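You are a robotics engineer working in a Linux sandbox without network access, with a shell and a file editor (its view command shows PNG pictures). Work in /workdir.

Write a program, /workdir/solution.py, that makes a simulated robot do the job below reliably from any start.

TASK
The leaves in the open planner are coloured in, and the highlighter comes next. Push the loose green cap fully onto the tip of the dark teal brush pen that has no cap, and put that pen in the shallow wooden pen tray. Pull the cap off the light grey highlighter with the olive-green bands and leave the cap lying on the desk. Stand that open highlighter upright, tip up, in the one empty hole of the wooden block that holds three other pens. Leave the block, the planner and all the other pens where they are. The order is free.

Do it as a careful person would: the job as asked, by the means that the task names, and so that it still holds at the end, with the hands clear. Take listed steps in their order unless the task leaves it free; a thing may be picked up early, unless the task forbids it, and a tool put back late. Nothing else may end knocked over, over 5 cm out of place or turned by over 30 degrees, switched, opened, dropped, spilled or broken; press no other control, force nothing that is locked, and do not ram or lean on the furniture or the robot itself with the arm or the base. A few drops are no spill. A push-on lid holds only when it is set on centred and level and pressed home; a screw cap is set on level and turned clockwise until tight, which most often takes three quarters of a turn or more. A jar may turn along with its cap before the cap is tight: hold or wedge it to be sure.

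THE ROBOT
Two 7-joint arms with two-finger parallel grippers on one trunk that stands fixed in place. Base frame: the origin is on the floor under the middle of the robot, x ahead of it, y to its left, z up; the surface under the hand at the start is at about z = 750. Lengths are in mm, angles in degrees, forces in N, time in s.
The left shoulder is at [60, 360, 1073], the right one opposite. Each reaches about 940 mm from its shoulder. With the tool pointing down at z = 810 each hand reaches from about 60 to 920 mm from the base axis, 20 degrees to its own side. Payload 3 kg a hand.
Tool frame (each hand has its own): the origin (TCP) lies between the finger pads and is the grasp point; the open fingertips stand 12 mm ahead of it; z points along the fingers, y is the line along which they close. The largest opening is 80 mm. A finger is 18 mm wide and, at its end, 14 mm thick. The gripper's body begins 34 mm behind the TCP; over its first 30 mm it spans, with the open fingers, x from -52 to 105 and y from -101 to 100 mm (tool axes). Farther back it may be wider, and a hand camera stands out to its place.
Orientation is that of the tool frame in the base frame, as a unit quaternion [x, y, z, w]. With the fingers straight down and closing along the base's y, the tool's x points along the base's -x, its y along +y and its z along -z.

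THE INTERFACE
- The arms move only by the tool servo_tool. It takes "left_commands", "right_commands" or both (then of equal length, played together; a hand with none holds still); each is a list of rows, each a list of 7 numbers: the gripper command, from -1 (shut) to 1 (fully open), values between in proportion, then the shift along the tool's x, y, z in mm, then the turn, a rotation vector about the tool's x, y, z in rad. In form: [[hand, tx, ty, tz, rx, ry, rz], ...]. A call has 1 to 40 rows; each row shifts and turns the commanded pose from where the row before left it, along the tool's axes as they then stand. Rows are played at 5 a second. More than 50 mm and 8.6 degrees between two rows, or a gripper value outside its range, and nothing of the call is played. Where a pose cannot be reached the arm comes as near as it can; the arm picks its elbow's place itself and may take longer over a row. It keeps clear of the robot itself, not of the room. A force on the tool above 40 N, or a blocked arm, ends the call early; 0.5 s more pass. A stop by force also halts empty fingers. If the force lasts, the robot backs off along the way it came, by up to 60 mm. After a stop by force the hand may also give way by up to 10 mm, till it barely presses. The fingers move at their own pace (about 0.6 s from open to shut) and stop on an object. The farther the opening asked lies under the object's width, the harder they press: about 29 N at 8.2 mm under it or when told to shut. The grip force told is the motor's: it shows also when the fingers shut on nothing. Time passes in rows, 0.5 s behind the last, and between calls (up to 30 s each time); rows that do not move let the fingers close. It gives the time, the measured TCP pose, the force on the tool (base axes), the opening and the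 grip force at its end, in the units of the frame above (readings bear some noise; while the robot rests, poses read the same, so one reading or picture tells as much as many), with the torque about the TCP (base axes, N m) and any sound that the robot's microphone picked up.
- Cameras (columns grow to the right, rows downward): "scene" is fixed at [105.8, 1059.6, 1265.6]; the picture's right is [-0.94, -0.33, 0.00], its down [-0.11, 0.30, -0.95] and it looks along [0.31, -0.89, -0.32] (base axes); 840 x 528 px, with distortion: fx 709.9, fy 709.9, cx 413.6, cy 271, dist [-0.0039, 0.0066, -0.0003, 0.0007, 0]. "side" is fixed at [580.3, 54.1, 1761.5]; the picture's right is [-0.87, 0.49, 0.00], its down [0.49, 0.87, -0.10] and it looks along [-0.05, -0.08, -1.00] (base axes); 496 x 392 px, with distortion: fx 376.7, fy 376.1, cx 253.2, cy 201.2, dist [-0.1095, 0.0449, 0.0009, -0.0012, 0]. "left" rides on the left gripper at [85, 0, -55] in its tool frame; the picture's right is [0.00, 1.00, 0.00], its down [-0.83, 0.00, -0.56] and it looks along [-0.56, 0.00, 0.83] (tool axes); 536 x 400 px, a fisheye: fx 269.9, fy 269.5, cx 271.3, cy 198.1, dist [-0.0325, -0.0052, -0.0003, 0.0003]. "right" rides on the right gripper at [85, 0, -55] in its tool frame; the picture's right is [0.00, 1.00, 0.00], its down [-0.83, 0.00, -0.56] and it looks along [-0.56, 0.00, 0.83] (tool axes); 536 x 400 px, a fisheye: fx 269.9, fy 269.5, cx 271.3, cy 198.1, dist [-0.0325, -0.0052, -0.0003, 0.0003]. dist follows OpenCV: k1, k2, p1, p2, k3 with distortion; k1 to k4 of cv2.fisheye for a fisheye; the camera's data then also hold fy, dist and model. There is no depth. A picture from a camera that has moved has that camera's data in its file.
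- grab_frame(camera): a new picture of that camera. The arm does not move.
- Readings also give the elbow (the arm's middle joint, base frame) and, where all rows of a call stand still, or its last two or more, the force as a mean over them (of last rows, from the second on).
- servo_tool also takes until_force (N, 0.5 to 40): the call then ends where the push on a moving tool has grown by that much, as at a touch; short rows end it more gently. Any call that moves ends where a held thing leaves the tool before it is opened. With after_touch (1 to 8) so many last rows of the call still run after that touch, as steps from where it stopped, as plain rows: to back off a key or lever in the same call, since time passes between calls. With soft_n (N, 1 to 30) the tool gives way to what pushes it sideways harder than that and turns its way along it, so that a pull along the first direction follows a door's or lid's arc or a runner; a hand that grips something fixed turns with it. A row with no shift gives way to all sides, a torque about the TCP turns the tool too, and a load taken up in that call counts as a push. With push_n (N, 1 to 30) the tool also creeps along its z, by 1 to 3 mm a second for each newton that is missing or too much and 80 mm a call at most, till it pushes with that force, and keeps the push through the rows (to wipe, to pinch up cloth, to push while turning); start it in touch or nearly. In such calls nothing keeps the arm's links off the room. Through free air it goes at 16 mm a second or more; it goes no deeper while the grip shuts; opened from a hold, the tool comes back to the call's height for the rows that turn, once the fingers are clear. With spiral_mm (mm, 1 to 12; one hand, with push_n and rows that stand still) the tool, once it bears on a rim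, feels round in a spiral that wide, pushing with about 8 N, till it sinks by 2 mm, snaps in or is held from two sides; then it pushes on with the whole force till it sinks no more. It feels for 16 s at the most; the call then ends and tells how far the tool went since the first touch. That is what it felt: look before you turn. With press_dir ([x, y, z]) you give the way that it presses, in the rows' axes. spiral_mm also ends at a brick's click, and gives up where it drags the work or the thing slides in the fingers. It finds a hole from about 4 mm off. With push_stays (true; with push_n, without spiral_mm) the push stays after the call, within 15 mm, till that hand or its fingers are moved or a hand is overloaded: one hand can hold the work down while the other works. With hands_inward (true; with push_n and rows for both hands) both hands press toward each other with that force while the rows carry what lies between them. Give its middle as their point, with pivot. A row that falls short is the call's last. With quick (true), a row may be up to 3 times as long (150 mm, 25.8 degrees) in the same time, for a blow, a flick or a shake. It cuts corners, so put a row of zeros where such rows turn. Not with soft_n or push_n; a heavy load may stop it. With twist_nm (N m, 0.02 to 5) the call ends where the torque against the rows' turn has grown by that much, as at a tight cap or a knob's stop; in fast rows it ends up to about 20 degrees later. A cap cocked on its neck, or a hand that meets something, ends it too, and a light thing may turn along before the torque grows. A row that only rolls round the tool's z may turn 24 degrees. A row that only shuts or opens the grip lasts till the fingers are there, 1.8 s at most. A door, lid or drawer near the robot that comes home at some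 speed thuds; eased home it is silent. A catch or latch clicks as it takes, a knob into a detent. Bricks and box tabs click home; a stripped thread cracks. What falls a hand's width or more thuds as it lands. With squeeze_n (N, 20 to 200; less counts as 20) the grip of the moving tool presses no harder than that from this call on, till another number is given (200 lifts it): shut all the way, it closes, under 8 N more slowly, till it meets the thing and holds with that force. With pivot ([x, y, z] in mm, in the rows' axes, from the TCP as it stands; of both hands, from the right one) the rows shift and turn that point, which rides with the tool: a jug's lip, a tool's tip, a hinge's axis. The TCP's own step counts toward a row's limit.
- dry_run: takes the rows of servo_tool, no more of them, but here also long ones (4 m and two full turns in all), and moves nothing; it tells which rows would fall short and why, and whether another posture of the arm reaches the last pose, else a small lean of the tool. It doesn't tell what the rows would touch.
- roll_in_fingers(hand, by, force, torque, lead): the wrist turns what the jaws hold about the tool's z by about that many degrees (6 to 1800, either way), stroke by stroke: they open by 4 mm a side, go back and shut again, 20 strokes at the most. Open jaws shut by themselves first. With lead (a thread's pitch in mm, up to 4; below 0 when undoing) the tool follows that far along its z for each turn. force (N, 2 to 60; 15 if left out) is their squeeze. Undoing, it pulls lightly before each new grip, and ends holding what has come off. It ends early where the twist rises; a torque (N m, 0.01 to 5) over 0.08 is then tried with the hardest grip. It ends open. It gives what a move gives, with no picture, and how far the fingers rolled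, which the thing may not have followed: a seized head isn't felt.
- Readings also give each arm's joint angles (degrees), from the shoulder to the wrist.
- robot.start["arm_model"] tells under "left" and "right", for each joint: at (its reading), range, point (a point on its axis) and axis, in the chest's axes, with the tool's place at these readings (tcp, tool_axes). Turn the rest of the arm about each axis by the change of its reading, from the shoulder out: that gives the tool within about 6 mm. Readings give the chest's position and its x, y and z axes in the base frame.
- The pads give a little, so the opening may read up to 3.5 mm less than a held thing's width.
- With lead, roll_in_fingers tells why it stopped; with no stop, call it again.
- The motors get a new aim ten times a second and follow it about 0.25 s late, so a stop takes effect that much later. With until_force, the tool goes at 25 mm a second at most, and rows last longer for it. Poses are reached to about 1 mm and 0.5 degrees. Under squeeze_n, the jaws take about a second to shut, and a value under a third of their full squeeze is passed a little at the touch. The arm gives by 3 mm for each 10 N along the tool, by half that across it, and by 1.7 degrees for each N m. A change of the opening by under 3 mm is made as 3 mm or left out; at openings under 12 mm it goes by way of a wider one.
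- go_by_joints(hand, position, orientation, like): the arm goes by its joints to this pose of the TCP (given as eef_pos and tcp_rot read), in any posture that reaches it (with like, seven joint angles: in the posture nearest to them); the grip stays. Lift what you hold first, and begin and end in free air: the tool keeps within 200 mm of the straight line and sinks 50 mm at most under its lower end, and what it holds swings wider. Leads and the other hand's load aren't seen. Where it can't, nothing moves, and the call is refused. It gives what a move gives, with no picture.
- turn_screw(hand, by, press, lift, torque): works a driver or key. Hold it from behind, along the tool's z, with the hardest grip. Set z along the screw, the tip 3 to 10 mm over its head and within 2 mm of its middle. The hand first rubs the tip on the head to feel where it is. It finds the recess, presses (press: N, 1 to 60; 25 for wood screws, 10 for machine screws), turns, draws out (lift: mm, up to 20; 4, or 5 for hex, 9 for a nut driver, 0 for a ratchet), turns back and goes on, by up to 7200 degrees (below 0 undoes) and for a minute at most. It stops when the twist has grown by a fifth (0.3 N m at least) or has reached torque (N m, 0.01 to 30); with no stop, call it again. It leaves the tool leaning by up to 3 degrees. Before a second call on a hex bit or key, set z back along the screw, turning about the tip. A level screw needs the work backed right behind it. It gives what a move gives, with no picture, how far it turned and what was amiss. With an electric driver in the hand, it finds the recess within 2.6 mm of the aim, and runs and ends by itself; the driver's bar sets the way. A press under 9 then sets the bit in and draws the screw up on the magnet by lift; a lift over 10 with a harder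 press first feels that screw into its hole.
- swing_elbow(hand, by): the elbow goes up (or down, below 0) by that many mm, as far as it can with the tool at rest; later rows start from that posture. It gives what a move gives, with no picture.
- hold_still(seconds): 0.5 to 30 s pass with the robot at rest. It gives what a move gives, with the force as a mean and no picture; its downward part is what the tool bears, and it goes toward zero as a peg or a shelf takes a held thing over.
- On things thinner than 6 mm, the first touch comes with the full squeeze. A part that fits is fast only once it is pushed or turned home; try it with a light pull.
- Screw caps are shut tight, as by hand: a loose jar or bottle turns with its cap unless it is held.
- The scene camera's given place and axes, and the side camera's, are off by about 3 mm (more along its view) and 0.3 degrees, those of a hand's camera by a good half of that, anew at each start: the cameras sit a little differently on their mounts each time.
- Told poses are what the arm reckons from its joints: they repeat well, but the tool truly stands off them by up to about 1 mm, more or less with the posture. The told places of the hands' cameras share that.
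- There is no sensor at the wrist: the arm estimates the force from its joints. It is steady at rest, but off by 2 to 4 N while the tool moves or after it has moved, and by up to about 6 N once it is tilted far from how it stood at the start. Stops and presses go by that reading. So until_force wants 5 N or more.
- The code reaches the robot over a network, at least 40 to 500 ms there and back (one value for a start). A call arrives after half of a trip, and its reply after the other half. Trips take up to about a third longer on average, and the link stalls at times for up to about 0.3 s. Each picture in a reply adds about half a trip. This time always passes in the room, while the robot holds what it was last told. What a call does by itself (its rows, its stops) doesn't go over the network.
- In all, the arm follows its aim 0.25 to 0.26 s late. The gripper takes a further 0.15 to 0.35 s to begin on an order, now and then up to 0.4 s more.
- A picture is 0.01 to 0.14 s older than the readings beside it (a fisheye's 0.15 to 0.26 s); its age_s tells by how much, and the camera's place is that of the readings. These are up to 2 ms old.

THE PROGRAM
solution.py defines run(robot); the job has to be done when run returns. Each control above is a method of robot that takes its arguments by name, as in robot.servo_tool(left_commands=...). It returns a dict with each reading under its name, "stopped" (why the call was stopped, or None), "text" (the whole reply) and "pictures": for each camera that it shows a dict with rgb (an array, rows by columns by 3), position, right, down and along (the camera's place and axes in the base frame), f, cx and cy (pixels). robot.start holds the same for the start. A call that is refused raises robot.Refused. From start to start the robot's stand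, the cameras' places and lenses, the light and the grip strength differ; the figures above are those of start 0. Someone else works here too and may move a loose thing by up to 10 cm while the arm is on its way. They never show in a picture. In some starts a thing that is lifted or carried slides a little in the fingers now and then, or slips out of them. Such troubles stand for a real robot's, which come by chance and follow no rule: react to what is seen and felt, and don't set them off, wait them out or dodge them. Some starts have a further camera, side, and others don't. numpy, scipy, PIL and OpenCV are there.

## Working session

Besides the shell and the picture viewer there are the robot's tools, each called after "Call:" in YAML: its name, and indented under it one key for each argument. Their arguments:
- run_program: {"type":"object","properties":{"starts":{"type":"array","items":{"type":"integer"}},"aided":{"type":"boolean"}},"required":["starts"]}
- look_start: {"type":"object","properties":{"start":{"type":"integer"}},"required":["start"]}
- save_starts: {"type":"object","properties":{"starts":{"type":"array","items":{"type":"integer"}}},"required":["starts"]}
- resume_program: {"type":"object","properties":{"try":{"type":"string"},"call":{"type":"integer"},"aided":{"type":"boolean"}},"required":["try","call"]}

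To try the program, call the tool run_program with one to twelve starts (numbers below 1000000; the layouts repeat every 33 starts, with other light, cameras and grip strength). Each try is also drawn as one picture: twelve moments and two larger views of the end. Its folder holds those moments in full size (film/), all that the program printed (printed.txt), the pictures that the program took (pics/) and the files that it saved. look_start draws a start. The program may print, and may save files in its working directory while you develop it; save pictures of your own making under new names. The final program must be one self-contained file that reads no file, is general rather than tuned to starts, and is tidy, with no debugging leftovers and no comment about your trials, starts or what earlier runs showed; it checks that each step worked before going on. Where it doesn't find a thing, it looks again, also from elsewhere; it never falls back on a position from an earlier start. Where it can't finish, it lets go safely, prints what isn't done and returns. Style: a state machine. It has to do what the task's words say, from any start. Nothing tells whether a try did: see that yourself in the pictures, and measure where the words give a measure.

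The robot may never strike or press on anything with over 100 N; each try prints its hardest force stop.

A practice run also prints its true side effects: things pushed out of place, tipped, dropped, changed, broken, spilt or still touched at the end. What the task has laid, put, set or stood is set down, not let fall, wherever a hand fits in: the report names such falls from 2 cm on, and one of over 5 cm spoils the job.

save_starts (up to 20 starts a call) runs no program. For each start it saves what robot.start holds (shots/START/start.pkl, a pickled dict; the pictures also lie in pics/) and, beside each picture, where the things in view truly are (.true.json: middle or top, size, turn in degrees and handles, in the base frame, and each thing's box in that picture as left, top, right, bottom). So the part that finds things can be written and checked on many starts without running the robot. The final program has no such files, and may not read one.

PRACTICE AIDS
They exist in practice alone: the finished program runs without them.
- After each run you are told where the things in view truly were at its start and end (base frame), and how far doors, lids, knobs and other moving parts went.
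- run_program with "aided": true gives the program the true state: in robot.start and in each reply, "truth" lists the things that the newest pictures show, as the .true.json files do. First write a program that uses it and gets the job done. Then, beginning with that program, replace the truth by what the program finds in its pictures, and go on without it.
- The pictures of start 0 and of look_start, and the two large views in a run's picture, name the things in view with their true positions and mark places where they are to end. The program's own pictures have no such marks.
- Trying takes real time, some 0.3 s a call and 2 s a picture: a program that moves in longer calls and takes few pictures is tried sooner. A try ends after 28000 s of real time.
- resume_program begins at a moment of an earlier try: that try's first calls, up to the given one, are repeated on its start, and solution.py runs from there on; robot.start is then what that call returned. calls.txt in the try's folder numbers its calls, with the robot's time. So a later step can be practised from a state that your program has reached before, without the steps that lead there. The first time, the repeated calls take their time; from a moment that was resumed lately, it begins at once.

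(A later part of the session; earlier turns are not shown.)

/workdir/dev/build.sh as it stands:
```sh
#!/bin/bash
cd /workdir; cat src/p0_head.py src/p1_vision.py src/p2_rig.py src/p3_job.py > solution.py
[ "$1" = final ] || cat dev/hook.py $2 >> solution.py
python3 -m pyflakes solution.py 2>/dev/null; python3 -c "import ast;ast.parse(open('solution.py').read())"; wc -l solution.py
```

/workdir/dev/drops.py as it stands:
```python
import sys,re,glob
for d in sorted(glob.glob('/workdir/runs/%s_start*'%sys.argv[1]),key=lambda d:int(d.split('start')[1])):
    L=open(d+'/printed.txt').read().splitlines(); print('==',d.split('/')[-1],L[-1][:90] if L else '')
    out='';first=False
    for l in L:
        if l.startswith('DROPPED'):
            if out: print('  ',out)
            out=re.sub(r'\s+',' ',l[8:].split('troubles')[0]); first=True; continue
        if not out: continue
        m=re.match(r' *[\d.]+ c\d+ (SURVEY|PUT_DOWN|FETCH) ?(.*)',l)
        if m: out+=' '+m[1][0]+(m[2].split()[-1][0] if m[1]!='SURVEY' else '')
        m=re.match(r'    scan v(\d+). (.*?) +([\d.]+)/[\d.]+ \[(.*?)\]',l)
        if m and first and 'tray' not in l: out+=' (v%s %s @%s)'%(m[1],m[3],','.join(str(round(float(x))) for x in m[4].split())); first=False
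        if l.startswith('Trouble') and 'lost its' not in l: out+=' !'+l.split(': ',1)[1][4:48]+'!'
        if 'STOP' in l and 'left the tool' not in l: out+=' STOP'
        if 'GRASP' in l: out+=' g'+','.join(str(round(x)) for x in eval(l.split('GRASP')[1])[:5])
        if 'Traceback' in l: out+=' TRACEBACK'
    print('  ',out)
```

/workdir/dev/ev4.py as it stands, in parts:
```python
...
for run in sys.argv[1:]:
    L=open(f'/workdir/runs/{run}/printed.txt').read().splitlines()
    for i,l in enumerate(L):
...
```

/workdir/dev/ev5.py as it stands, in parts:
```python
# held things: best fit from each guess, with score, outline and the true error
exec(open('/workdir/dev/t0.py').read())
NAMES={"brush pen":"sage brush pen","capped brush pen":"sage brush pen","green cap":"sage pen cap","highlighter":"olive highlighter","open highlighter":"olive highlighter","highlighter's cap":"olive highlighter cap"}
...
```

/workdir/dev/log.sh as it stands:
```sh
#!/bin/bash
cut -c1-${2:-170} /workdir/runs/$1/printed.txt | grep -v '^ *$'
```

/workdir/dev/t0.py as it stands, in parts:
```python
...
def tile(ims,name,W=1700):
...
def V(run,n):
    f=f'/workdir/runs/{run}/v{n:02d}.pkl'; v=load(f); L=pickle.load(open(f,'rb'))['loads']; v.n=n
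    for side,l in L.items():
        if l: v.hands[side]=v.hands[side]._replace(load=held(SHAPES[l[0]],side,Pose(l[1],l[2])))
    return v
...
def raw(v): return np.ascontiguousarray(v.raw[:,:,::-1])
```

```bash
cd /workdir && cat > dev/dr.sh <<'E'
python3 /workdir/dev/drops.py $1 | sed -E 's/![^!]* is not where it was!/NW/g; s/![^!]* is nowhere to be seen!/NS/g; s/!fingers did not get round[^!]*!/BADG/g; s/,0,0,0,0//g'
E
chmod +x dev/dr.sh; dev/dr.sh 026
```

```text
== 026_start5 END 701.6 c271 {'toss': 2} ['toss', 'withdraw']
   wall from [ 565. -207. 775.] az 315  Fl (v09 0.86 @574,-198,754) g0,106,0,0,0 Pl Fl g5
   wall from [571. -57. 775.] az 264  Fl (v18 0.89 @584,-46,755) g-17 Pl Fl g5
   wall from [ 564. -162. 774.] az 69  Fl (v29 0.96 @561,-162,758) g0,90,0,0,6 Pl Fl g5
   wall from [568. -34. 772.] az 66  Fl (v38 0.94 @567,-41,755) g0,74,0,0,0 Pl Fl g5
   wall from [569. -44. 774.] az 78  Fl (v47 0.95 @576,-54,756) g0,90,0,0,0 Pl Fl g5
   in from [ 477. -247. 820.] az 165  Fl (v56 0.88 @489,-250,760) g0,82,0,0,0 Pl Fl g5
== 026_start6 END 546.7 c241 {'toss': 1} ['toss', 'withdraw']
   wall from [612. -75. 774.] az 247  Fl (v09 0.83 @619,-71,754) g0,90,0,0,-6 Pl Fl g5
   in from [ 529. -204. 820.] az 170  Fl (v18 0.97 @533,-215,760) g5
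   wall from [622. -93. 774.] az 266  Fl (v22 0.83 @624,-87,756) g0,90,0,0,-3 Pl Fl g5
   in from [ 531. -152. 820.] az 312  Fl NW S (v33 0.77 @535,-161,783) NS S Fl g12
   wall from [617. -34. 773.] az 95  Fl (v52 0.96 @622,-42,756) g0,90,0,0,0 Pl Fl g5
   in from [ 572. -217. 820.] az 344  Fl (v61 0.90 @567,-244,760) g5
== 026_start7 END 689.0 c276 {'toss': 20} ['withdraw']
   in from [ 521. -220. 818.] az 28  Fl (v09 0.92 @524,-239,762) g5 BADG Fl g-2 BADG Fl g12,0,-8,0,0 BADG Fl g5 BADG Fl g-2 BADG Fl g0,82,0,0,0 BADG Fl g-2 BADG Fl g-7 BADG Fl g0,90,0,0,6 BADG Fl g-12 BADG Fl g0,270,0,0,-6 BADG Fl g0,90,0,0,3 BADG Fl g5 BADG Fl g-20 BADG Fl g-17 BADG Fl g-2 BADG Fl g0,90,0,0,6 BADG Fl g-2 BADG Fl g0,90,0,0,6 BADG
```

```bash
cd /workdir && f(){ dev/log.sh $1 130 | awk -v k=$2 '/DROPPED/{n++} n==k' | grep -E "GRASP|touch|jaws left 0|see " | head -$3; }; f 026_start7 1 60
cat > /tmp/a.py <<'E'
exec(open('dev/t0.py').read())
import re
ims=[]
for run,k in [('026_start7',1)]:
    txt=open(f'runs/{run}/printed.txt').read().split('DROPPED')[k]
    for m in list(re.finditer(r'GRASP.*?\n.*?v(\d+)l.*?\n.*?v(\d+)l',txt))[0:12]:
        n=int(m.group(2)); v=V(run,n)
        im=cv2.resize(raw(v)[120:400,130:410],None,fx=1.2,fy=1.2,interpolation=cv2.INTER_CUBIC)
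        cv2.putText(im,f'{run} {n}',(2,12),0,0.4,(255,0,255),1); ims.append(im)
tile(ims,'a',1400)
E
python3 /tmp/a.py
```

```text
    see  v09l green cap         0.83/1.0 [ 525.9 -236.3  768.9] az15 el2 o0.8 err[3.9 2.7 7.9]
    GRASP [5.0, 0.0, 0.0, 0.0, 0.0, 12.8, 0.0]
    see  v10l green cap         0.58/1.0 [ 521.7 -240.   758.2] az10 el5 o1.0 err[-0.3 -1.  -2.8]
    see  v11l green cap         0.49/1.0 [ 520.9 -240.2  758. ] az10 el4 o1.0 err[-1.1 -1.2 -3. ]
     84.2 c35 touch left True at [ 524.2 -240.   778.9] off [-1.7 -0.6 22. ]
     89.5 c38 touch left True at [ 524.3 -240.3  779.1] off [-1.6 -0.9 22.2]
    see  v12l green cap         0.86/1.0 [ 523.3 -239.2  759.1] az9 el4 o1.0 err[ 1.3 -0.2 -1.9]
    GRASP [-2.0, 0.0, 0.0, 0.0, 0.0, 13.0, 1.0]
    see  v13l green cap         0.71/1.0 [ 522.6 -240.   757.8] az9 el1 o1.0 err[ 0.6 -1.  -3.2]
    see  v14l green cap         0.50/1.0 [ 520.4 -240.3  757.4] az9 el5 o1.0 err[-1.6 -1.3 -3.6]
    117.0 c49 touch left True at [ 516.7 -241.1  779.3] off [-1.8 -0.5 23.6]
    122.4 c52 touch left True at [ 516.5 -241.2  779.2] off [-2.  -0.6 23.5]
    see  v15l green cap         0.85/1.0 [ 523.9 -239.4  758.2] az9 el4 o1.0 err[ 1.9 -0.4 -2.8]
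    GRASP [12.0, 0.0, -8.0, 0.0, 0.0, 12.6, 2.3]
    see  v16l green cap         0.45/1.0 [ 526.3 -239.5  761.1] az10 el0 o1.0 err[ 4.3 -0.5  0.1]
    see  v17l green cap         0.45/1.0 [ 520.9 -240.3  758.1] az10 el3 o1.0 err[-1.1 -1.3 -2.9]
    149.4 c62 touch left True at [ 533.9 -238.4  778.6] off [ 2.2  0.  20. ]
    154.3 c65 touch left True at [ 533.8 -238.4  778.3] off [ 2.1  0.  19.7]
    see  v18l green cap         0.86/1.0 [ 524.1 -239.4  760.1] az10 el3 o1.0 err[ 2.1 -0.4 -0.9]
    GRASP [5.0, 0.0, 0.0, 0.0, 0.0, 12.8, 0.0]
    see  v19l green cap         0.59/1.0 [ 523.  -240.   759.5] az10 el4 o1.0 err[ 1.  -1.  -1.5]
    see  v20l green cap         0.50/1.0 [ 527.4 -239.   762.2] az9 el-0 o1.0 err[5.4 0.  1.2]
    180.5 c75 touch left True at [ 532.5 -239.1  778.1] off [ 0.2 -0.9 17.4]
    185.6 c78 touch left True at [ 532.8 -239.1  778.1] off [ 0.5 -0.9 17.4]
    see  v21l green cap         0.86/1.0 [ 526.4 -238.9  767.2] az10 el2 o1.0 err[4.4 0.1 6.2]
    GRASP [-2.0, 0.0, 0.0, 0.0, 0.0, 13.0, 1.0]
    see  v22l green cap         0.66/1.0 [ 523.3 -239.8  760.1] az10 el4 o1.0 err[ 1.3 -0.8 -0.9]
    see  v23l green cap         0.53/1.0 [ 522.5 -240.2  759.8] az10 el6 o1.0 err[ 0.5 -1.2 -1.2]
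    211.2 c88 touch left True at [ 518.1 -241.3  779.3] off [-2.6 -0.8 21.2]
    216.2 c91 touch left True at [ 518.  -241.   779.3] off [-2.7 -0.5 21.2]
    see  v24l green cap         0.84/1.0 [ 523.7 -239.8  759.2] az9 el5 o1.0 err[ 1.7 -0.8 -1.8]
    GRASP [0.0, 82.0, 0.0, 0.0, 0.0, 47.6, 7.6]
    see  v25l green cap         0.72/1.0 [ 523.4 -241.9  760.9] az8 el3 o0.9 err[ 1.4 -2.9 -0.1]
    see  v26l green cap         0.77/1.0 [ 521.6 -240.5  760. ] az8 el1 o0.8 err[-0.4 -1.5 -1. ]
    244.5 c101 touch left True at [ 521.4 -240.9  777.7] off [-0.2 -0.5 19.2]
    249.5 c104 touch left True at [ 521.4 -240.9  777.5] off [-0.2 -0.5 19. ]
    see  v27l green cap         0.85/1.0 [ 523.6 -239.4  759.1] az9 el2 o1.0 err[ 1.6 -0.4 -1.9]
    GRASP [-2.4, 0.0, 0.0, 0.0, 0.0, 13.0, 4.7]
    see  v28l green cap         0.66/1.0 [ 522.5 -240.2  758.1] az10 el3 o1.0 err[ 0.5 -1.2 -2.9]
    see  v29l green cap         0.55/1.0 [ 522.  -240.1  759.3] az10 el5 o1.0 err[ 0.  -1.1 -1.7]
    277.9 c115 touch left True at [ 517.9 -240.9  779.2] off [-1.9 -0.4 21.6]
    283.3 c118 touch left True at [ 517.7 -240.9  779.2] off [-2.1 -0.4 21.6]
    see  v30l green cap         0.86/1.0 [ 524.3 -238.8  761.5] az9 el5 o1.0 err[2.3 0.2 0.5]
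    GRASP [-7.2, 0.0, 0.0, 0.0, 0.0, 13.1, 5.1]
    see  v31l green cap         0.78/1.0 [ 524.  -239.7  760.1] az10 el4 o1.0 err[ 2.  -0.7 -0.9]
    see  v32l green cap         0.59/1.0 [ 522.  -240.1  758.6] az10 el5 o0.9 err[ 0.  -1.1 -2.4]
    308.5 c128 touch left True at [ 513.4 -241.8  779.4] off [-1.7 -0.5 22.9]
    313.6 c131 touch left True at [ 513.5 -241.8  778.8] off [-1.6 -0.5 22.3]
    see  v33l green cap         0.86/1.0 [ 525.8 -239.   764.9] az9 el5 o1.0 err[ 3.8 -0.   3.9]
    GRASP [0.0, 90.0, 0.0, 0.0, 6.0, 47.6, 9.2]
    see  v34l green cap         0.65/1.0 [ 523.8 -245.   765.2] az8 el3 o0.8 err[ 1.8 -6.   4.2]
    see  v35l green cap         0.72/1.0 [ 523.6 -245.3  765.2] az4 el0 o0.8 err[ 1.6 -6.3  4.2]
    344.7 c141 touch left True at [ 524.3 -251.8  767.4] off [ 0.3 -0.5  3.7]
    350.9 c142 jaws left 0 52.1 27.4
    see  v36l green cap         0.87/1.0 [ 521.6 -238.   763.9] az11 el3 o1.0 err[ 2.6 -0.   2.9]
    GRASP [-12.0, 0.0, 0.0, 0.0, 0.0, 13.2, 5.5]
    see  v37l green cap         0.79/1.0 [ 518.9 -238.4  757.7] az11 el5 o1.0 err[-0.1 -0.4 -3.3]
    see  v38l green cap         0.74/1.0 [ 518.2 -238.7  758.1] az12 el6 o0.8 err[-0.8 -0.7 -2.9]
    381.1 c154 touch left True at [ 505.6 -242.6  779.3] off [-1.  -1.6 24. ]
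    386.7 c157 touch left True at [ 505.5 -242.3  775.2] off [-1.1 -1.3 19.9]
```

View /workdir/view/a.png

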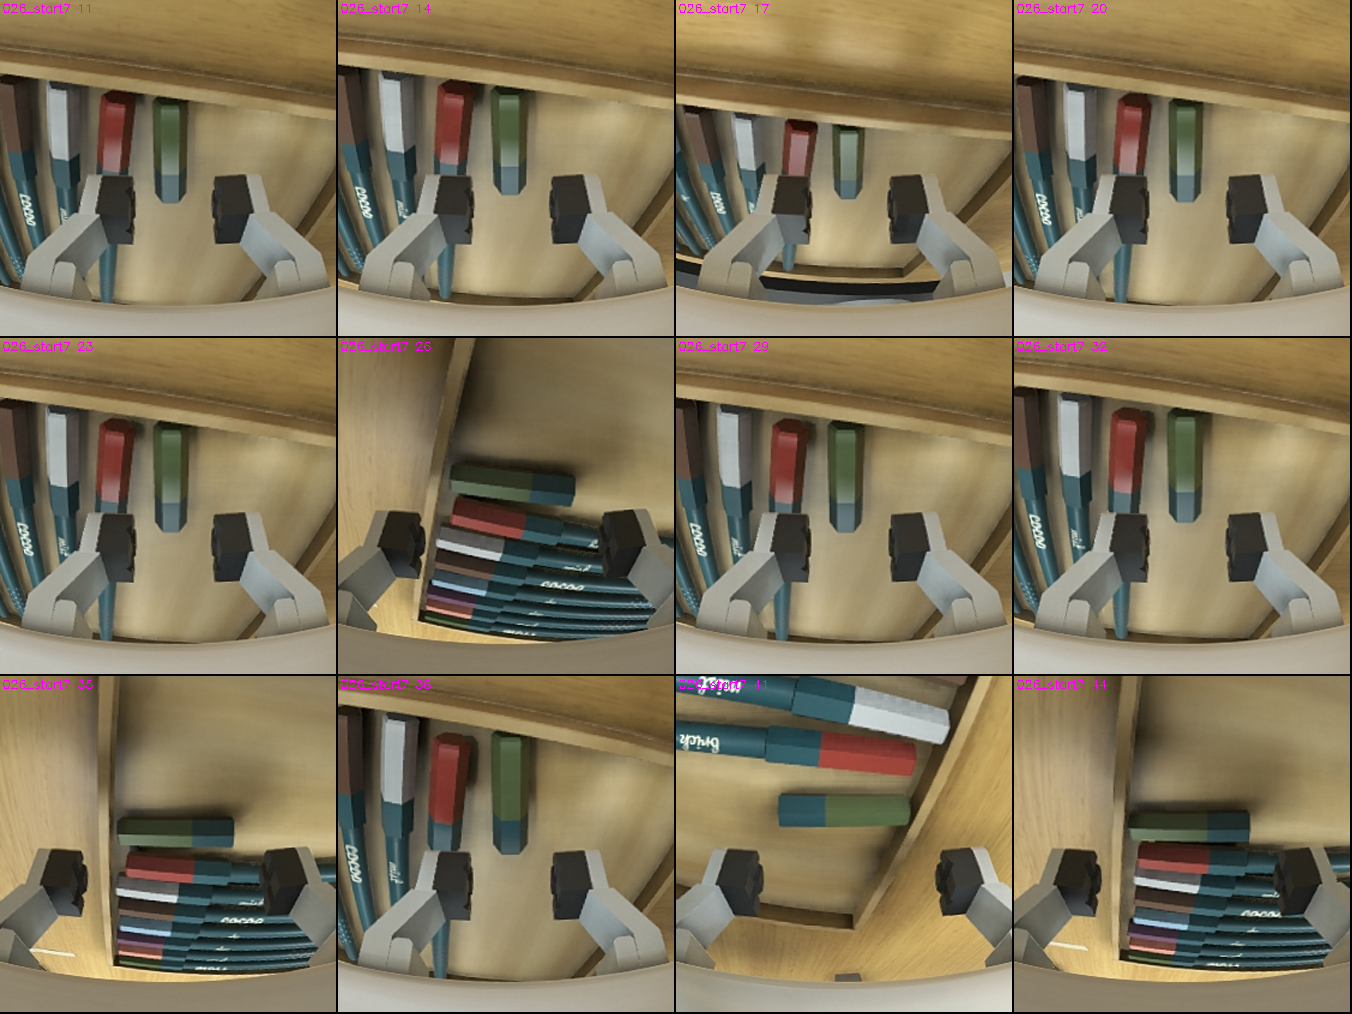

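```bash
cd /workdir && dev/build.sh dev; cat dev/sum.py
```

```text
1523 solution.py
import sys,re,glob
for d in sorted(glob.glob('/workdir/runs/%s_start*'%sys.argv[1]),key=lambda d:int(d.split('start')[1])):
    L=open(d+'/printed.txt').read().splitlines(); print('==',d.split('/')[-1],L[-1][:60] if L else '')
    for l in L:
        if re.search('Trouble|STOP|SHORT|thud|Not done|Traceback|Error|PUT_DOWN|look-alike',l): print('   ',l.strip()[:150])
    m=[l for l in L if 'MOVE ERR' in l]; print('    moveerr',len(m),'dry',sum('DRY' in l for l in L),'touches',sum(' touch ' in l for l in L),'hole',[l.split()[4] for l in L if 'open highlighter  ' in l])
```

Call:
run_program:
  starts: [52,53,54,55,56,57,58,59,60,61,62,63]
  aided: true

```text
start 52: the program ran to its end; ended at 283 s after 125 calls; force stops 0; side effects: none; picture: runs/027_start52/film.png
truly, at the start (base frame, mm): sage brush pen middle [768.0, -154.0, 767.0], turned 13.0 degrees; pen tray top [450.0, -200.0, 755.0], turned -90.0 degrees; olive highlighter middle [418.0, 50.0, 756.0], turned -90.0 degrees; marker stand's hole top [520.0, 206.0, 754.0], turned 90.0 degrees; sepia fineliner cap middle [521.0, 154.0, 872.0], turned -180.0 degrees; black fineliner cap middle [521.0, 128.0, 872.0], turned -180.0 degrees; blush highlighter cap middle [521.0, 180.0, 872.0], turned -180.0 degrees; sepia fineliner middle [520.0, 154.0, 816.0], turned -180.0 degrees; black fineliner middle [520.0, 128.0, 816.0], turned -180.0 degrees; blush highlighter middle [520.0, 180.0, 816.0], turned -180.0 degrees; marker stand middle [520.0, 167.0, 779.0], turned 90.0 degrees; sand pen cap middle [485.0, 280.0, 756.0], turned 90.0 degrees; misspelt label middle [595.0, -640.0, 750.0], turned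 -66.0 degrees; sand brush pen middle [561.0, 280.0, 755.0], turned 90.0 degrees; print key middle [666.0, -682.0, 788.0], slid to -0.0 (shut 0.0, open 2.0); label printer's power key middle [666.0, -634.0, 788.0], slid to -0.0 (shut 0.0, open 2.0)
truly, at the end (base frame, mm): sage brush pen middle [455.0, -270.0, 761.0], turned 106.0 degrees; pen tray top [450.0, -200.0, 755.0], turned -90.0 degrees; olive highlighter middle [521.0, 207.0, 816.0], turned 0.0 degrees; marker stand's hole top [520.0, 206.0, 754.0], turned 90.0 degrees; olive highlighter cap middle [641.0, -253.0, 755.0], turned 89.0 degrees; rose brush pen middle [717.0, -267.0, 755.0], turned 154.0 degrees; black fineliner cap middle [521.0, 128.0, 872.0], turned -180.0 degrees; sepia fineliner cap middle [521.0, 154.0, 872.0], turned 180.0 degrees; rose pen cap middle [751.0, -199.0, 756.0], turned 154.0 degrees; brick pen cap middle [520.0, -217.0, 761.0], turned -90.0 degrees; blush highlighter cap middle [521.0, 180.0, 872.0], turned 180.0 degrees; mist pen cap middle [522.0, -196.0, 761.0], turned -90.0 degrees; cocoa pen cap middle [521.0, -176.0, 761.0], turned -90.0 degrees; binder clip lever middle [701.0, 131.0, 766.0], turned to 33.5 degrees (shut 0.0, open 67.0); sky pen cap middle [520.0, -155.0, 761.0], turned -90.0 degrees; left calendar page middle [727.0, 66.0, 762.0], its own corners [[609.0, 96.0, 764.0], [653.0, -34.0, 759.0], [847.0, 35.0, 759.0], [799.0, 164.0, 764.0]], 100% lying open
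truly, parts that move: print key slides from 0 (shut) to 2 (open) mm: -0 at the start, -0 to -0 on the way, -0 at the end; label printer's power key slides from 0 (shut) to 2 (open) mm: -0 at the start, -0 to -0 on the way, -0 at the end; binder clip lever turns from 0 (shut) to 67 (open) degrees: 32.9 at the start, 32.3 to 32.9 on the way, 32.6 at the end; binder clip lever turns from 0 (shut) to 68 (open) degrees: 31.4 at the start, 31.4 to 31.4 on the way, 31.4 at the end; planner cover turns from 0 (shut) to 180 (open) degrees: 177.9 at the start, 177.9 to 177.9 on the way, 177.9 at the end; binder clip lever turns from 0 (shut) to 67 (open) degrees: 32.8 at the start, 32.3 to 33.5 on the way, 33.5 at the end
                                                                                                                                                                                                                                                                                                                                                                                                                                                                                                                                                                                                                                                                                                                                                                                                                                                                                                                                                                                                                                                                                                                                                                                                                                                                                                                                                                                                                                                                                                                                                                                                                                                                                                                                            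                                                                                                                                                                                                                                                                                                                                                                                                                                                                                                                                                                                                                                                                                                                                                                  
END 283.0 c125 {} ['lay_cap', 'mate', 'press', 'stand', 'stow', 'uncap', 'withdraw']

start 53: the program ran to its end; ended at 319 s after 126 calls; force stops 0; side effects: none; picture: runs/027_start53/film.png
truly, at the start (base frame, mm): sage brush pen middle [768.0, -104.0, 767.0], turned 13.0 degrees; pen tray top [450.0, -150.0, 755.0], turned -90.0 degrees; olive highlighter middle [418.0, 100.0, 756.0], turned -90.0 degrees; marker stand's hole top [520.0, 256.0, 754.0], turned 90.0 degrees; blush highlighter cap middle [521.0, 230.0, 872.0], turned 180.0 degrees; sepia fineliner cap middle [521.0, 204.0, 872.0], turned 180.0 degrees; black fineliner cap middle [521.0, 178.0, 872.0], turned 180.0 degrees; blush highlighter middle [520.0, 230.0, 816.0], turned 180.0 degrees; sepia fineliner middle [520.0, 204.0, 816.0], turned 180.0 degrees; black fineliner middle [520.0, 178.0, 816.0], turned 180.0 degrees; marker stand middle [520.0, 217.0, 779.0], turned 90.0 degrees; sand brush pen middle [561.0, 330.0, 755.0], turned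 90.0 degrees; sand pen cap middle [485.0, 330.0, 756.0], turned 90.0 degrees; ochre brush pen middle [561.0, 380.0, 755.0], turned 90.0 degrees; ochre pen cap middle [485.0, 380.0, 756.0], turned 90.0 degrees; binder clip lever middle [701.0, 181.0, 765.0], turned to 32.9 degrees (shut 0.0, open 67.0)
truly, at the end (base frame, mm): sage brush pen middle [453.0, -217.0, 761.0], turned 105.0 degrees; pen tray top [450.0, -150.0, 755.0], turned -90.0 degrees; olive highlighter middle [520.0, 255.0, 816.0], turned -2.0 degrees; marker stand's hole top [520.0, 256.0, 754.0], turned 90.0 degrees; olive highlighter cap middle [643.0, -247.0, 755.0], turned -170.0 degrees; rose brush pen middle [717.0, -217.0, 755.0], turned 154.0 degrees; black fineliner cap middle [521.0, 178.0, 872.0], turned 180.0 degrees; sepia fineliner cap middle [521.0, 204.0, 872.0], turned 180.0 degrees; eraser middle [580.0, -420.0, 756.0], turned -70.0 degrees; brick pen cap middle [520.0, -167.0, 761.0], turned -90.0 degrees; rose pen cap middle [751.0, -149.0, 756.0], turned 154.0 degrees; left calendar page middle [727.0, 116.0, 762.0], its own corners [[609.0, 146.0, 764.0], [653.0, 16.0, 759.0], [847.0, 84.0, 759.0], [799.0, 213.0, 764.0]], 100% lying open; blush highlighter cap middle [521.0, 230.0, 872.0], turned 180.0 degrees; mist pen cap middle [522.0, -147.0, 761.0], turned -90.0 degrees; planner cover middle [726.0, 118.0, 757.0], turned to 177.9 degrees (shut 0.0, open 180.0); binder clip lever middle [701.0, 180.0, 765.0], turned to 32.2 degrees (shut 0.0, open 67.0)
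truly, parts that move: binder clip lever turns from 0 (shut) to 67 (open) degrees: 32.9 at the start, 32.2 to 32.9 on the way, 32.2 at the end; binder clip lever turns from 0 (shut) to 67 (open) degrees: 32.9 at the start, 32.2 to 34.1 on the way, 33.5 at the end; planner cover turns from 0 (shut) to 180 (open) degrees: 177.9 at the start, 177.9 to 177.9 on the way, 177.9 at the end; binder clip lever turns from 0 (shut) to 68 (open) degrees: 31.4 at the start, 31.4 to 31.4 on the way, 31.4 at the end; label printer's power key slides from 0 (shut) to 2 (open) mm: -0 at the start, -0 to -0 on the way, -0 at the end
                                                                                                                                                                                                                                                                                                                                                                                                                                                                                                                                                                                                                                                                                                                                                                                                                                                                                                                                                                                                                                                                                                                                                                                                                                                                                                                                                                                                                                                                                                                                                                                                                                                                                                                                                                                                                                                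                                                                                                                                                                                                                                                                                                                                                                                                                                                                                                                                                                                                                                                              
END 319.2 c126 {} ['lay_cap', 'mate', 'press', 'stand', 'stow', 'uncap', 'withdraw']

start 54: the program ran to its end; ended at 548 s after 237 calls; force stops 1, the hardest at 40 N; side effects: none; picture: runs/027_start54/film.png
truly, at the start (base frame, mm): sage brush pen middle [768.0, -154.0, 767.0], turned 13.0 degrees; pen tray top [450.0, -200.0, 755.0], turned -90.0 degrees; olive highlighter middle [418.0, 50.0, 756.0], turned -90.0 degrees; marker stand's hole top [520.0, 206.0, 754.0], turned 90.0 degrees; blush highlighter cap middle [521.0, 180.0, 872.0], turned -180.0 degrees; sepia fineliner cap middle [521.0, 154.0, 872.0], turned -180.0 degrees; black fineliner cap middle [521.0, 128.0, 872.0], turned -180.0 degrees; blush highlighter middle [520.0, 180.0, 816.0], turned -180.0 degrees; sepia fineliner middle [520.0, 154.0, 816.0], turned -180.0 degrees; binder clip lever middle [701.0, 131.0, 765.0], turned to 32.9 degrees (shut 0.0, open 67.0); black fineliner middle [520.0, 128.0, 816.0], turned -180.0 degrees; wire binder clip middle [698.0, 142.0, 752.0], turned 107.0 degrees; sand brush pen middle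 [561.0, 280.0, 755.0], turned 90.0 degrees; marker stand middle [520.0, 167.0, 779.0], turned 90.0 degrees; brick pen cap middle [520.0, -217.0, 761.0], turned -90.0 degrees; mist pen cap middle [522.0, -197.0, 761.0], turned -90.0 degrees
truly, at the end (base frame, mm): sage brush pen middle [455.0, -270.0, 761.0], turned 105.0 degrees; pen tray top [450.0, -200.0, 755.0], turned -90.0 degrees; olive highlighter middle [520.0, 207.0, 816.0], turned -1.0 degrees; marker stand's hole top [520.0, 206.0, 754.0], turned 90.0 degrees; olive highlighter cap middle [644.0, -253.0, 755.0], turned 89.0 degrees; rose brush pen middle [717.0, -267.0, 755.0], turned 154.0 degrees; black fineliner cap middle [521.0, 128.0, 872.0], turned 180.0 degrees; sepia fineliner cap middle [521.0, 154.0, 872.0], turned 180.0 degrees; rose pen cap middle [751.0, -199.0, 756.0], turned 154.0 degrees; brick pen cap middle [520.0, -217.0, 761.0], turned -90.0 degrees; blush highlighter cap middle [521.0, 180.0, 872.0], turned 180.0 degrees; mist pen cap middle [522.0, -196.0, 761.0], turned -90.0 degrees; cocoa pen cap middle [521.0, -176.0, 761.0], turned -90.0 degrees; binder clip lever middle [701.0, 130.0, 765.0], turned to 32.4 degrees (shut 0.0, open 67.0); sky pen cap middle [520.0, -155.0, 761.0], turned -90.0 degrees; left calendar page middle [727.0, 66.0, 762.0], its own corners [[609.0, 96.0, 764.0], [653.0, -34.0, 759.0], [847.0, 35.0, 759.0], [799.0, 164.0, 764.0]], 100% lying open
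truly, parts that move: binder clip lever turns from 0 (shut) to 67 (open) degrees: 32.9 at the start, 32.4 to 33.1 on the way, 32.4 at the end; binder clip lever turns from 0 (shut) to 67 (open) degrees: 32.9 at the start, 32.1 to 33.6 on the way, 32.4 at the end; binder clip lever turns from 0 (shut) to 68 (open) degrees: 31.4 at the start, 31.4 to 31.4 on the way, 31.4 at the end; planner cover turns from 0 (shut) to 180 (open) degrees: 177.9 at the start, 177.9 to 177.9 on the way, 177.9 at the end; label printer's power key slides from 0 (shut) to 2 (open) mm: -0 at the start, -0 to -0 on the way, -0 at the end; print key slides from 0 (shut) to 2 (open) mm: -0 at the start, -0 to -0 on the way, -0 at the end; cassette flap turns from 0 (shut) to 110 (open) degrees: -0 at the start, -0 to -0 on the way, -0 at the end; ink pad lid turns from 0 (shut) to 175 (open) degrees: -0 at the start, -0 to -0 on the way, -0 at the end
                                                                                                                                                                                                                                                                                                                                                                                                                                                                                                                                                                                                                                                                                                                                                                                                                                                                                                                                                                                                                                                                                                                                                                                                                                                                                                                                                                                                                                                                                                                  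                                                                                                                                                                                                                                                                                                                                                                                                                                                                                                                                                                                                                                                                                                                                                                                                                                                                                                                                                                                   
END 548.1 c237 {'mate': 7} ['lay_cap', 'mate', 'press', 'stand', 'stow', 'uncap', 'withdraw']

start 55: the program ran to its end; ended at 313 s after 126 calls; force stops 0; side effects: none; picture: runs/027_start55/film.png
truly, at the start (base frame, mm): sage brush pen middle [768.0, -104.0, 767.0], turned 13.0 degrees; pen tray top [450.0, -150.0, 755.0], turned -90.0 degrees; olive highlighter middle [418.0, 100.0, 756.0], turned -90.0 degrees; marker stand's hole top [520.0, 256.0, 754.0], turned 90.0 degrees; blush highlighter cap middle [521.0, 230.0, 872.0], turned -180.0 degrees; sepia fineliner cap middle [521.0, 204.0, 872.0], turned -180.0 degrees; black fineliner cap middle [521.0, 178.0, 872.0], turned -180.0 degrees; brick brush pen middle [445.0, -167.0, 760.0], turned -90.0 degrees; brick pen cap middle [520.0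, -167.0, 761.0], turned -90.0 degrees; mist brush pen middle [447.0, -147.0, 760.0], turned -90.0 degrees; mist pen cap middle [522.0, -147.0, 761.0], turned -90.0 degrees; pen tray middle [450.0, -150.0, 758.0], turned -90.0 degrees; cocoa brush pen middle [446.0, -126.0, 760.0], turned -90.0 degrees; cocoa pen cap middle [521.0, -126.0, 761.0], turned -90.0 degrees; sky brush pen middle [445.0, -106.0, 760.0], turned -90.0 degrees; sky pen cap middle [520.0, -106.0, 761.0], turned -90.0 degrees
truly, at the end (base frame, mm): sage brush pen middle [454.0, -221.0, 761.0], turned 106.0 degrees; pen tray top [450.0, -150.0, 755.0], turned -90.0 degrees; olive highlighter middle [519.0, 255.0, 816.0], turned 1.0 degrees; marker stand's hole top [519.0, 256.0, 754.0], turned 90.0 degrees; olive highlighter cap middle [643.0, -247.0, 755.0], turned -172.0 degrees; rose brush pen middle [717.0, -217.0, 755.0], turned 154.0 degrees; black fineliner cap middle [521.0, 178.0, 872.0], turned -180.0 degrees; sepia fineliner cap middle [521.0, 204.0, 872.0], turned -180.0 degrees; eraser middle [580.0, -420.0, 756.0], turned -70.0 degrees; brick pen cap middle [520.0, -167.0, 761.0], turned -90.0 degrees; rose pen cap middle [751.0, -149.0, 756.0], turned 154.0 degrees; left calendar page middle [727.0, 116.0, 762.0], its own corners [[609.0, 146.0, 764.0], [653.0, 16.0, 759.0], [847.0, 85.0, 759.0], [799.0, 214.0, 764.0]], 100% lying open; blush highlighter cap middle [520.0, 230.0, 872.0], turned -180.0 degrees; planner cover middle [726.0, 118.0, 757.0], turned to 177.9 degrees (shut 0.0, open 180.0); mist pen cap middle [522.0, -146.0, 761.0], turned -90.0 degrees; binder clip lever middle [701.0, 180.0, 765.0], turned to 32.4 degrees (shut 0.0, open 67.0)
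truly, parts that move: binder clip lever turns from 0 (shut) to 67 (open) degrees: 32.9 at the start, 32.2 to 32.9 on the way, 32.2 at the end; planner cover turns from 0 (shut) to 180 (open) degrees: 177.9 at the start, 177.9 to 177.9 on the way, 177.9 at the end; binder clip lever turns from 0 (shut) to 68 (open) degrees: 31.4 at the start, 31.4 to 31.4 on the way, 31.4 at the end; binder clip lever turns from 0 (shut) to 67 (open) degrees: 32.9 at the start, 32.1 to 33.2 on the way, 32.4 at the end; label printer's power key slides from 0 (shut) to 2 (open) mm: -0 at the start, -0 to -0 on the way, -0 at the end
                                                                                                                                                                                                                                                                                                                                                                                                                                                                                                                                                                                                                                                                                                                                                                                                                                                                                                                                                                                                                                                                                                                                                                                                                                                                                                                                                                                                                                                                                                                                                                                                                                                                                                                                                                                                                                                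                                                                                                                                                                                                                                                                                                                                                                                                                                                                                                                                                                                                                                                              
END 313.1 c126 {} ['lay_cap', 'mate', 'press', 'stand', 'stow', 'uncap', 'withdraw']

start 56: the program ran to its end; ended at 322 s after 139 calls; force stops 0; side effects: none; picture: runs/027_start56/film.png
truly, at the start (base frame, mm): sage brush pen middle [768.0, -154.0, 767.0], turned 13.0 degrees; pen tray top [450.0, -200.0, 755.0], turned -90.0 degrees; olive highlighter middle [418.0, 50.0, 756.0], turned -90.0 degrees; marker stand's hole top [520.0, 206.0, 754.0], turned 90.0 degrees; blush highlighter cap middle [521.0, 180.0, 872.0], turned -180.0 degrees; sepia fineliner cap middle [521.0, 154.0, 872.0], turned -180.0 degrees; brick pen cap middle [520.0, -217.0, 761.0], turned -90.0 degrees; mist pen cap middle [522.0, -197.0, 761.0], turned -90.0 degrees; cocoa pen cap middle [521.0, -176.0, 761.0], turned -90.0 degrees; black fineliner cap middle [521.0, 128.0, 872.0], turned -180.0 degrees; sky pen cap middle [520.0, -156.0, 761.0], turned -90.0 degrees; mist brush pen middle [447.0, -197.0, 760.0], turned -90.0 degrees; brick brush pen middle [445.0, -217.0, 760.0], turned -90.0 degrees; plum pen cap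 middle [522.0, -135.0, 761.0], turned -90.0 degrees; cocoa brush pen middle [446.0, -176.0, 760.0], turned -90.0 degrees; pen tray middle [450.0, -200.0, 758.0], turned -90.0 degrees
truly, at the end (base frame, mm): sage brush pen middle [456.0, -270.0, 761.0], turned 105.0 degrees; pen tray top [450.0, -200.0, 755.0], turned -90.0 degrees; olive highlighter middle [518.0, 206.0, 816.0], turned 0.0 degrees; marker stand's hole top [519.0, 207.0, 754.0], turned 90.0 degrees; olive highlighter cap middle [646.0, -252.0, 755.0], turned 91.0 degrees; rose brush pen middle [717.0, -267.0, 755.0], turned 154.0 degrees; black fineliner cap middle [521.0, 128.0, 872.0], turned -180.0 degrees; sepia fineliner cap middle [520.0, 155.0, 872.0], turned -180.0 degrees; rose pen cap middle [751.0, -199.0, 756.0], turned 154.0 degrees; brick pen cap middle [520.0, -217.0, 761.0], turned -90.0 degrees; blush highlighter cap middle [520.0, 181.0, 872.0], turned -180.0 degrees; mist pen cap middle [522.0, -197.0, 761.0], turned -90.0 degrees; cocoa pen cap middle [521.0, -176.0, 761.0], turned -90.0 degrees; binder clip lever middle [701.0, 130.0, 765.0], turned to 32.3 degrees (shut 0.0, open 67.0); left calendar page middle [727.0, 66.0, 762.0], its own corners [[609.0, 96.0, 764.0], [653.0, -34.0, 759.0], [847.0, 35.0, 759.0], [799.0, 164.0, 764.0]], 100% lying open; sky pen cap middle [520.0, -155.0, 761.0], turned -90.0 degrees
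truly, parts that move: binder clip lever turns from 0 (shut) to 67 (open) degrees: 32.9 at the start, 32.2 to 33.9 on the way, 32.8 at the end; binder clip lever turns from 0 (shut) to 68 (open) degrees: 31.4 at the start, 31.4 to 31.4 on the way, 31.4 at the end; planner cover turns from 0 (shut) to 180 (open) degrees: 177.9 at the start, 177.9 to 177.9 on the way, 177.9 at the end; binder clip lever turns from 0 (shut) to 67 (open) degrees: 32.2 at the start, 32.2 to 33.9 on the way, 32.3 at the end; binder clip lever turns from 0 (shut) to 68 (open) degrees: 31.4 at the start, 31.4 to 31.4 on the way, 31.4 at the end
                                                                                                                                                                                                                                                                                                                                                                                                                                                                                                                                                                                                                                                                                                                                                                                                                                                                                                                                                                                                                                                                                                                                                                                                                                                                                                                                                                                                                                                                                                                                                                                                                                                                                                                                                                                                                                           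                                                                                                                                                                                                                                                                                                                                                                                                                                                                                                                                                                                                                                                       
END 322.0 c139 {'lay_cap': 1} ['lay_cap', 'mate', 'press', 'stand', 'stow', 'uncap', 'withdraw']

start 57: the program ran to its end; ended at 318 s after 126 calls; force stops 0; side effects: none; picture: runs/027_start57/film.png
truly, at the start (base frame, mm): sage brush pen middle [768.0, -104.0, 767.0], turned 13.0 degrees; pen tray top [450.0, -150.0, 755.0], turned -90.0 degrees; olive highlighter middle [418.0, 100.0, 756.0], turned -90.0 degrees; marker stand's hole top [520.0, 256.0, 754.0], turned 90.0 degrees; blush highlighter cap middle [521.0, 230.0, 872.0], turned 180.0 degrees; sepia fineliner cap middle [521.0, 204.0, 872.0], turned 180.0 degrees; black fineliner cap middle [521.0, 178.0, 872.0], turned 180.0 degrees; blush highlighter middle [520.0, 230.0, 816.0], turned 180.0 degrees; sepia fineliner middle [520.0, 204.0, 816.0], turned 180.0 degrees; black fineliner middle [520.0, 178.0, 816.0], turned 180.0 degrees; marker stand middle [520.0, 217.0, 779.0], turned 90.0 degrees; sand brush pen middle [561.0, 330.0, 755.0], turned 90.0 degrees; ochre brush pen middle [561.0, 380.0, 755.0], turned 90.0 degrees; sand pen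 cap middle [485.0, 330.0, 756.0], turned 90.0 degrees; ochre pen cap middle [485.0, 380.0, 756.0], turned 90.0 degrees; binder clip lever middle [701.0, 181.0, 765.0], turned to 32.9 degrees (shut 0.0, open 67.0)
truly, at the end (base frame, mm): sage brush pen middle [453.0, -220.0, 761.0], turned 106.0 degrees; pen tray top [450.0, -150.0, 755.0], turned -90.0 degrees; olive highlighter middle [519.0, 256.0, 816.0], turned 0.0 degrees; marker stand's hole top [520.0, 256.0, 754.0], turned 90.0 degrees; olive highlighter cap middle [644.0, -246.0, 755.0], turned -171.0 degrees; rose brush pen middle [717.0, -217.0, 755.0], turned 154.0 degrees; black fineliner cap middle [521.0, 178.0, 872.0], turned -180.0 degrees; sepia fineliner cap middle [521.0, 204.0, 872.0], turned -180.0 degrees; eraser middle [580.0, -420.0, 756.0], turned -70.0 degrees; brick pen cap middle [520.0, -167.0, 761.0], turned -90.0 degrees; rose pen cap middle [751.0, -149.0, 756.0], turned 154.0 degrees; left calendar page middle [727.0, 116.0, 762.0], its own corners [[609.0, 146.0, 764.0], [653.0, 16.0, 759.0], [847.0, 84.0, 759.0], [799.0, 214.0, 764.0]], 100% lying open; blush highlighter cap middle [521.0, 230.0, 872.0], turned -180.0 degrees; mist pen cap middle [522.0, -147.0, 761.0], turned -90.0 degrees; planner cover middle [726.0, 118.0, 757.0], turned to 177.9 degrees (shut 0.0, open 180.0); binder clip lever middle [702.0, 180.0, 765.0], turned to 32.5 degrees (shut 0.0, open 67.0)
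truly, parts that move: binder clip lever turns from 0 (shut) to 67 (open) degrees: 32.9 at the start, 32.3 to 32.9 on the way, 32.5 at the end; binder clip lever turns from 0 (shut) to 67 (open) degrees: 32.9 at the start, 32.3 to 33.5 on the way, 32.7 at the end; planner cover turns from 0 (shut) to 180 (open) degrees: 177.9 at the start, 177.9 to 177.9 on the way, 177.9 at the end; binder clip lever turns from 0 (shut) to 68 (open) degrees: 31.4 at the start, 31.4 to 31.4 on the way, 31.4 at the end; label printer's power key slides from 0 (shut) to 2 (open) mm: -0 at the start, -0 to -0 on the way, -0 at the end
                                                                                                                                                                                                                                                                                                                                                                                                                                                                                                                                                                                                                                                                                                                                                                                                                                                                                                                                                                                                                                                                                                                                                                                                                                                                                                                                                                                                                                                                                                                                                                                                                                                                                                                                                                                                                                                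                                                                                                                                                                                                                                                                                                                                                                                                                                                                                                                                                                                                                                                              
END 318.1 c126 {} ['lay_cap', 'mate', 'press', 'stand', 'stow', 'uncap', 'withdraw']

start 58: the program ran to its end; ended at 296 s after 126 calls; force stops 0; side effects: none; picture: runs/027_start58/film.png
truly, at the start (base frame, mm): sage brush pen middle [768.0, -104.0, 767.0], turned 13.0 degrees; pen tray top [450.0, -150.0, 755.0], turned -90.0 degrees; olive highlighter middle [418.0, 100.0, 756.0], turned -90.0 degrees; marker stand's hole top [520.0, 256.0, 754.0], turned 90.0 degrees; blush highlighter cap middle [521.0, 230.0, 872.0], turned 180.0 degrees; sepia fineliner cap middle [521.0, 204.0, 872.0], turned 180.0 degrees; brick pen cap middle [520.0, -167.0, 761.0], turned -90.0 degrees; rose brush pen middle [717.0, -217.0, 755.0], turned 154.0 degrees; mist pen cap middle [522.0, -147.0, 761.0], turned -90.0 degrees; black fineliner cap middle [521.0, 178.0, 872.0], turned 180.0 degrees; cocoa pen cap middle [521.0, -126.0, 761.0], turned -90.0 degrees; sky pen cap middle [520.0, -106.0, 761.0], turned -90.0 degrees; rose pen cap middle [751.0, -149.0, 756.0], turned 154.0 degrees; plum pen cap middle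 [522.0, -85.0, 761.0], turned -90.0 degrees; coral pen cap middle [521.0, -65.0, 761.0], turned -90.0 degrees; blush highlighter middle [520.0, 230.0, 816.0], turned 180.0 degrees
truly, at the end (base frame, mm): sage brush pen middle [453.0, -220.0, 761.0], turned 106.0 degrees; pen tray top [450.0, -150.0, 755.0], turned -90.0 degrees; olive highlighter middle [519.0, 256.0, 816.0], turned -1.0 degrees; marker stand's hole top [520.0, 256.0, 754.0], turned 90.0 degrees; olive highlighter cap middle [644.0, -250.0, 755.0], turned -170.0 degrees; rose brush pen middle [717.0, -217.0, 755.0], turned 154.0 degrees; black fineliner cap middle [521.0, 178.0, 872.0], turned 180.0 degrees; sepia fineliner cap middle [521.0, 204.0, 872.0], turned 180.0 degrees; eraser middle [580.0, -420.0, 756.0], turned -70.0 degrees; brick pen cap middle [520.0, -167.0, 761.0], turned -90.0 degrees; rose pen cap middle [751.0, -149.0, 756.0], turned 154.0 degrees; left calendar page middle [727.0, 116.0, 762.0], its own corners [[609.0, 146.0, 764.0], [653.0, 16.0, 759.0], [847.0, 84.0, 759.0], [799.0, 214.0, 764.0]], 100% lying open; blush highlighter cap middle [521.0, 230.0, 872.0], turned 180.0 degrees; planner cover middle [726.0, 118.0, 757.0], turned to 177.9 degrees (shut 0.0, open 180.0); mist pen cap middle [522.0, -147.0, 761.0], turned -90.0 degrees; binder clip lever middle [702.0, 180.0, 765.0], turned to 32.3 degrees (shut 0.0, open 67.0)
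truly, parts that move: binder clip lever turns from 0 (shut) to 67 (open) degrees: 32.9 at the start, 31.9 to 33.8 on the way, 32.5 at the end; planner cover turns from 0 (shut) to 180 (open) degrees: 177.9 at the start, 177.9 to 177.9 on the way, 177.9 at the end; binder clip lever turns from 0 (shut) to 68 (open) degrees: 31.4 at the start, 31.4 to 31.4 on the way, 31.4 at the end; binder clip lever turns from 0 (shut) to 67 (open) degrees: 32.9 at the start, 32.3 to 33.8 on the way, 32.3 at the end; label printer's power key slides from 0 (shut) to 2 (open) mm: -0 at the start, -0 to -0 on the way, -0 at the end
                                                                                                                                                                                                                                                                                                                                                                                                                                                                                                                                                                                                                                                                                                                                                                                                                                                                                                                                                                                                                                                                                                                                                                                                                                                                                                                                                                                                                                                                                                                                                                                                                                                                                                                                                                                                                                                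                                                                                                                                                                                                                                                                                                                                                                                                                                                                                                                                                                                                                                                              
END 295.7 c126 {} ['lay_cap', 'mate', 'press', 'stand', 'stow', 'uncap', 'withdraw']

start 59: the program ran to its end; ended at 289 s after 126 calls; force stops 0; side effects: none; picture: runs/027_start59/film.png
truly, at the start (base frame, mm): sage brush pen middle [768.0, -104.0, 767.0], turned 13.0 degrees; pen tray top [450.0, -150.0, 755.0], turned -90.0 degrees; olive highlighter middle [418.0, 100.0, 756.0], turned -90.0 degrees; marker stand's hole top [520.0, 256.0, 754.0], turned 90.0 degrees; blush highlighter cap middle [521.0, 230.0, 872.0], turned -180.0 degrees; sepia fineliner cap middle [521.0, 204.0, 872.0], turned -180.0 degrees; black fineliner cap middle [521.0, 178.0, 872.0], turned -180.0 degrees; blush highlighter middle [520.0, 230.0, 816.0], turned -180.0 degrees; brick pen cap middle [520.0, -167.0, 761.0], turned -90.0 degrees; mist pen cap middle [522.0, -147.0, 761.0], turned -90.0 degrees; rose brush pen middle [717.0, -217.0, 755.0], turned 154.0 degrees; sepia fineliner middle [520.0, 204.0, 816.0], turned -180.0 degrees; cocoa pen cap middle [521.0, -126.0, 761.0], turned -90.0 degrees; black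 fineliner middle [520.0, 178.0, 816.0], turned -180.0 degrees; sky pen cap middle [520.0, -106.0, 761.0], turned -90.0 degrees; plum pen cap middle [522.0, -85.0, 761.0], turned -90.0 degrees
truly, at the end (base frame, mm): sage brush pen middle [454.0, -220.0, 761.0], turned 106.0 degrees; pen tray top [450.0, -150.0, 755.0], turned -90.0 degrees; olive highlighter middle [520.0, 257.0, 816.0], turned -1.0 degrees; marker stand's hole top [520.0, 257.0, 754.0], turned 90.0 degrees; olive highlighter cap middle [644.0, -248.0, 755.0], turned -174.0 degrees; rose brush pen middle [717.0, -217.0, 755.0], turned 154.0 degrees; black fineliner cap middle [521.0, 179.0, 872.0], turned 180.0 degrees; sepia fineliner cap middle [521.0, 205.0, 872.0], turned 180.0 degrees; eraser middle [580.0, -420.0, 756.0], turned -70.0 degrees; brick pen cap middle [520.0, -167.0, 761.0], turned -90.0 degrees; rose pen cap middle [751.0, -149.0, 756.0], turned 154.0 degrees; left calendar page middle [727.0, 116.0, 762.0], its own corners [[609.0, 146.0, 764.0], [653.0, 16.0, 759.0], [847.0, 85.0, 759.0], [799.0, 214.0, 764.0]], 100% lying open; blush highlighter cap middle [521.0, 231.0, 872.0], turned 180.0 degrees; mist pen cap middle [522.0, -146.0, 761.0], turned -90.0 degrees; planner cover middle [726.0, 118.0, 757.0], turned to 177.9 degrees (shut 0.0, open 180.0); binder clip lever middle [701.0, 180.0, 765.0], turned to 32.2 degrees (shut 0.0, open 67.0)
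truly, parts that move: binder clip lever turns from 0 (shut) to 67 (open) degrees: 32.9 at the start, 32.1 to 34 on the way, 32.1 at the end; planner cover turns from 0 (shut) to 180 (open) degrees: 177.9 at the start, 177.9 to 177.9 on the way, 177.9 at the end; binder clip lever turns from 0 (shut) to 68 (open) degrees: 31.4 at the start, 31.4 to 31.4 on the way, 31.4 at the end; binder clip lever turns from 0 (shut) to 67 (open) degrees: 32.9 at the start, 32.1 to 33.1 on the way, 32.2 at the end; label printer's power key slides from 0 (shut) to 2 (open) mm: -0 at the start, -0 to -0 on the way, -0 at the end
                                                                                                                                                                                                                                                                                                                                                                                                                                                                                                                                                                                                                                                                                                                                                                                                                                                                                                                                                                                                                                                                                                                                                                                                                                                                                                                                                                                                                                                                                                                                                                                                                                                                                                                                                                                                                                                  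                                                                                                                                                                                                                                                                                                                                                                                                                                                                                                                                                                                                                                                            
END 289.2 c126 {} ['lay_cap', 'mate', 'press', 'stand', 'stow', 'uncap', 'withdraw']

start 60: the program ran to its end; ended at 292 s after 126 calls; force stops 0; side effects: none; picture: runs/027_start60/film.png
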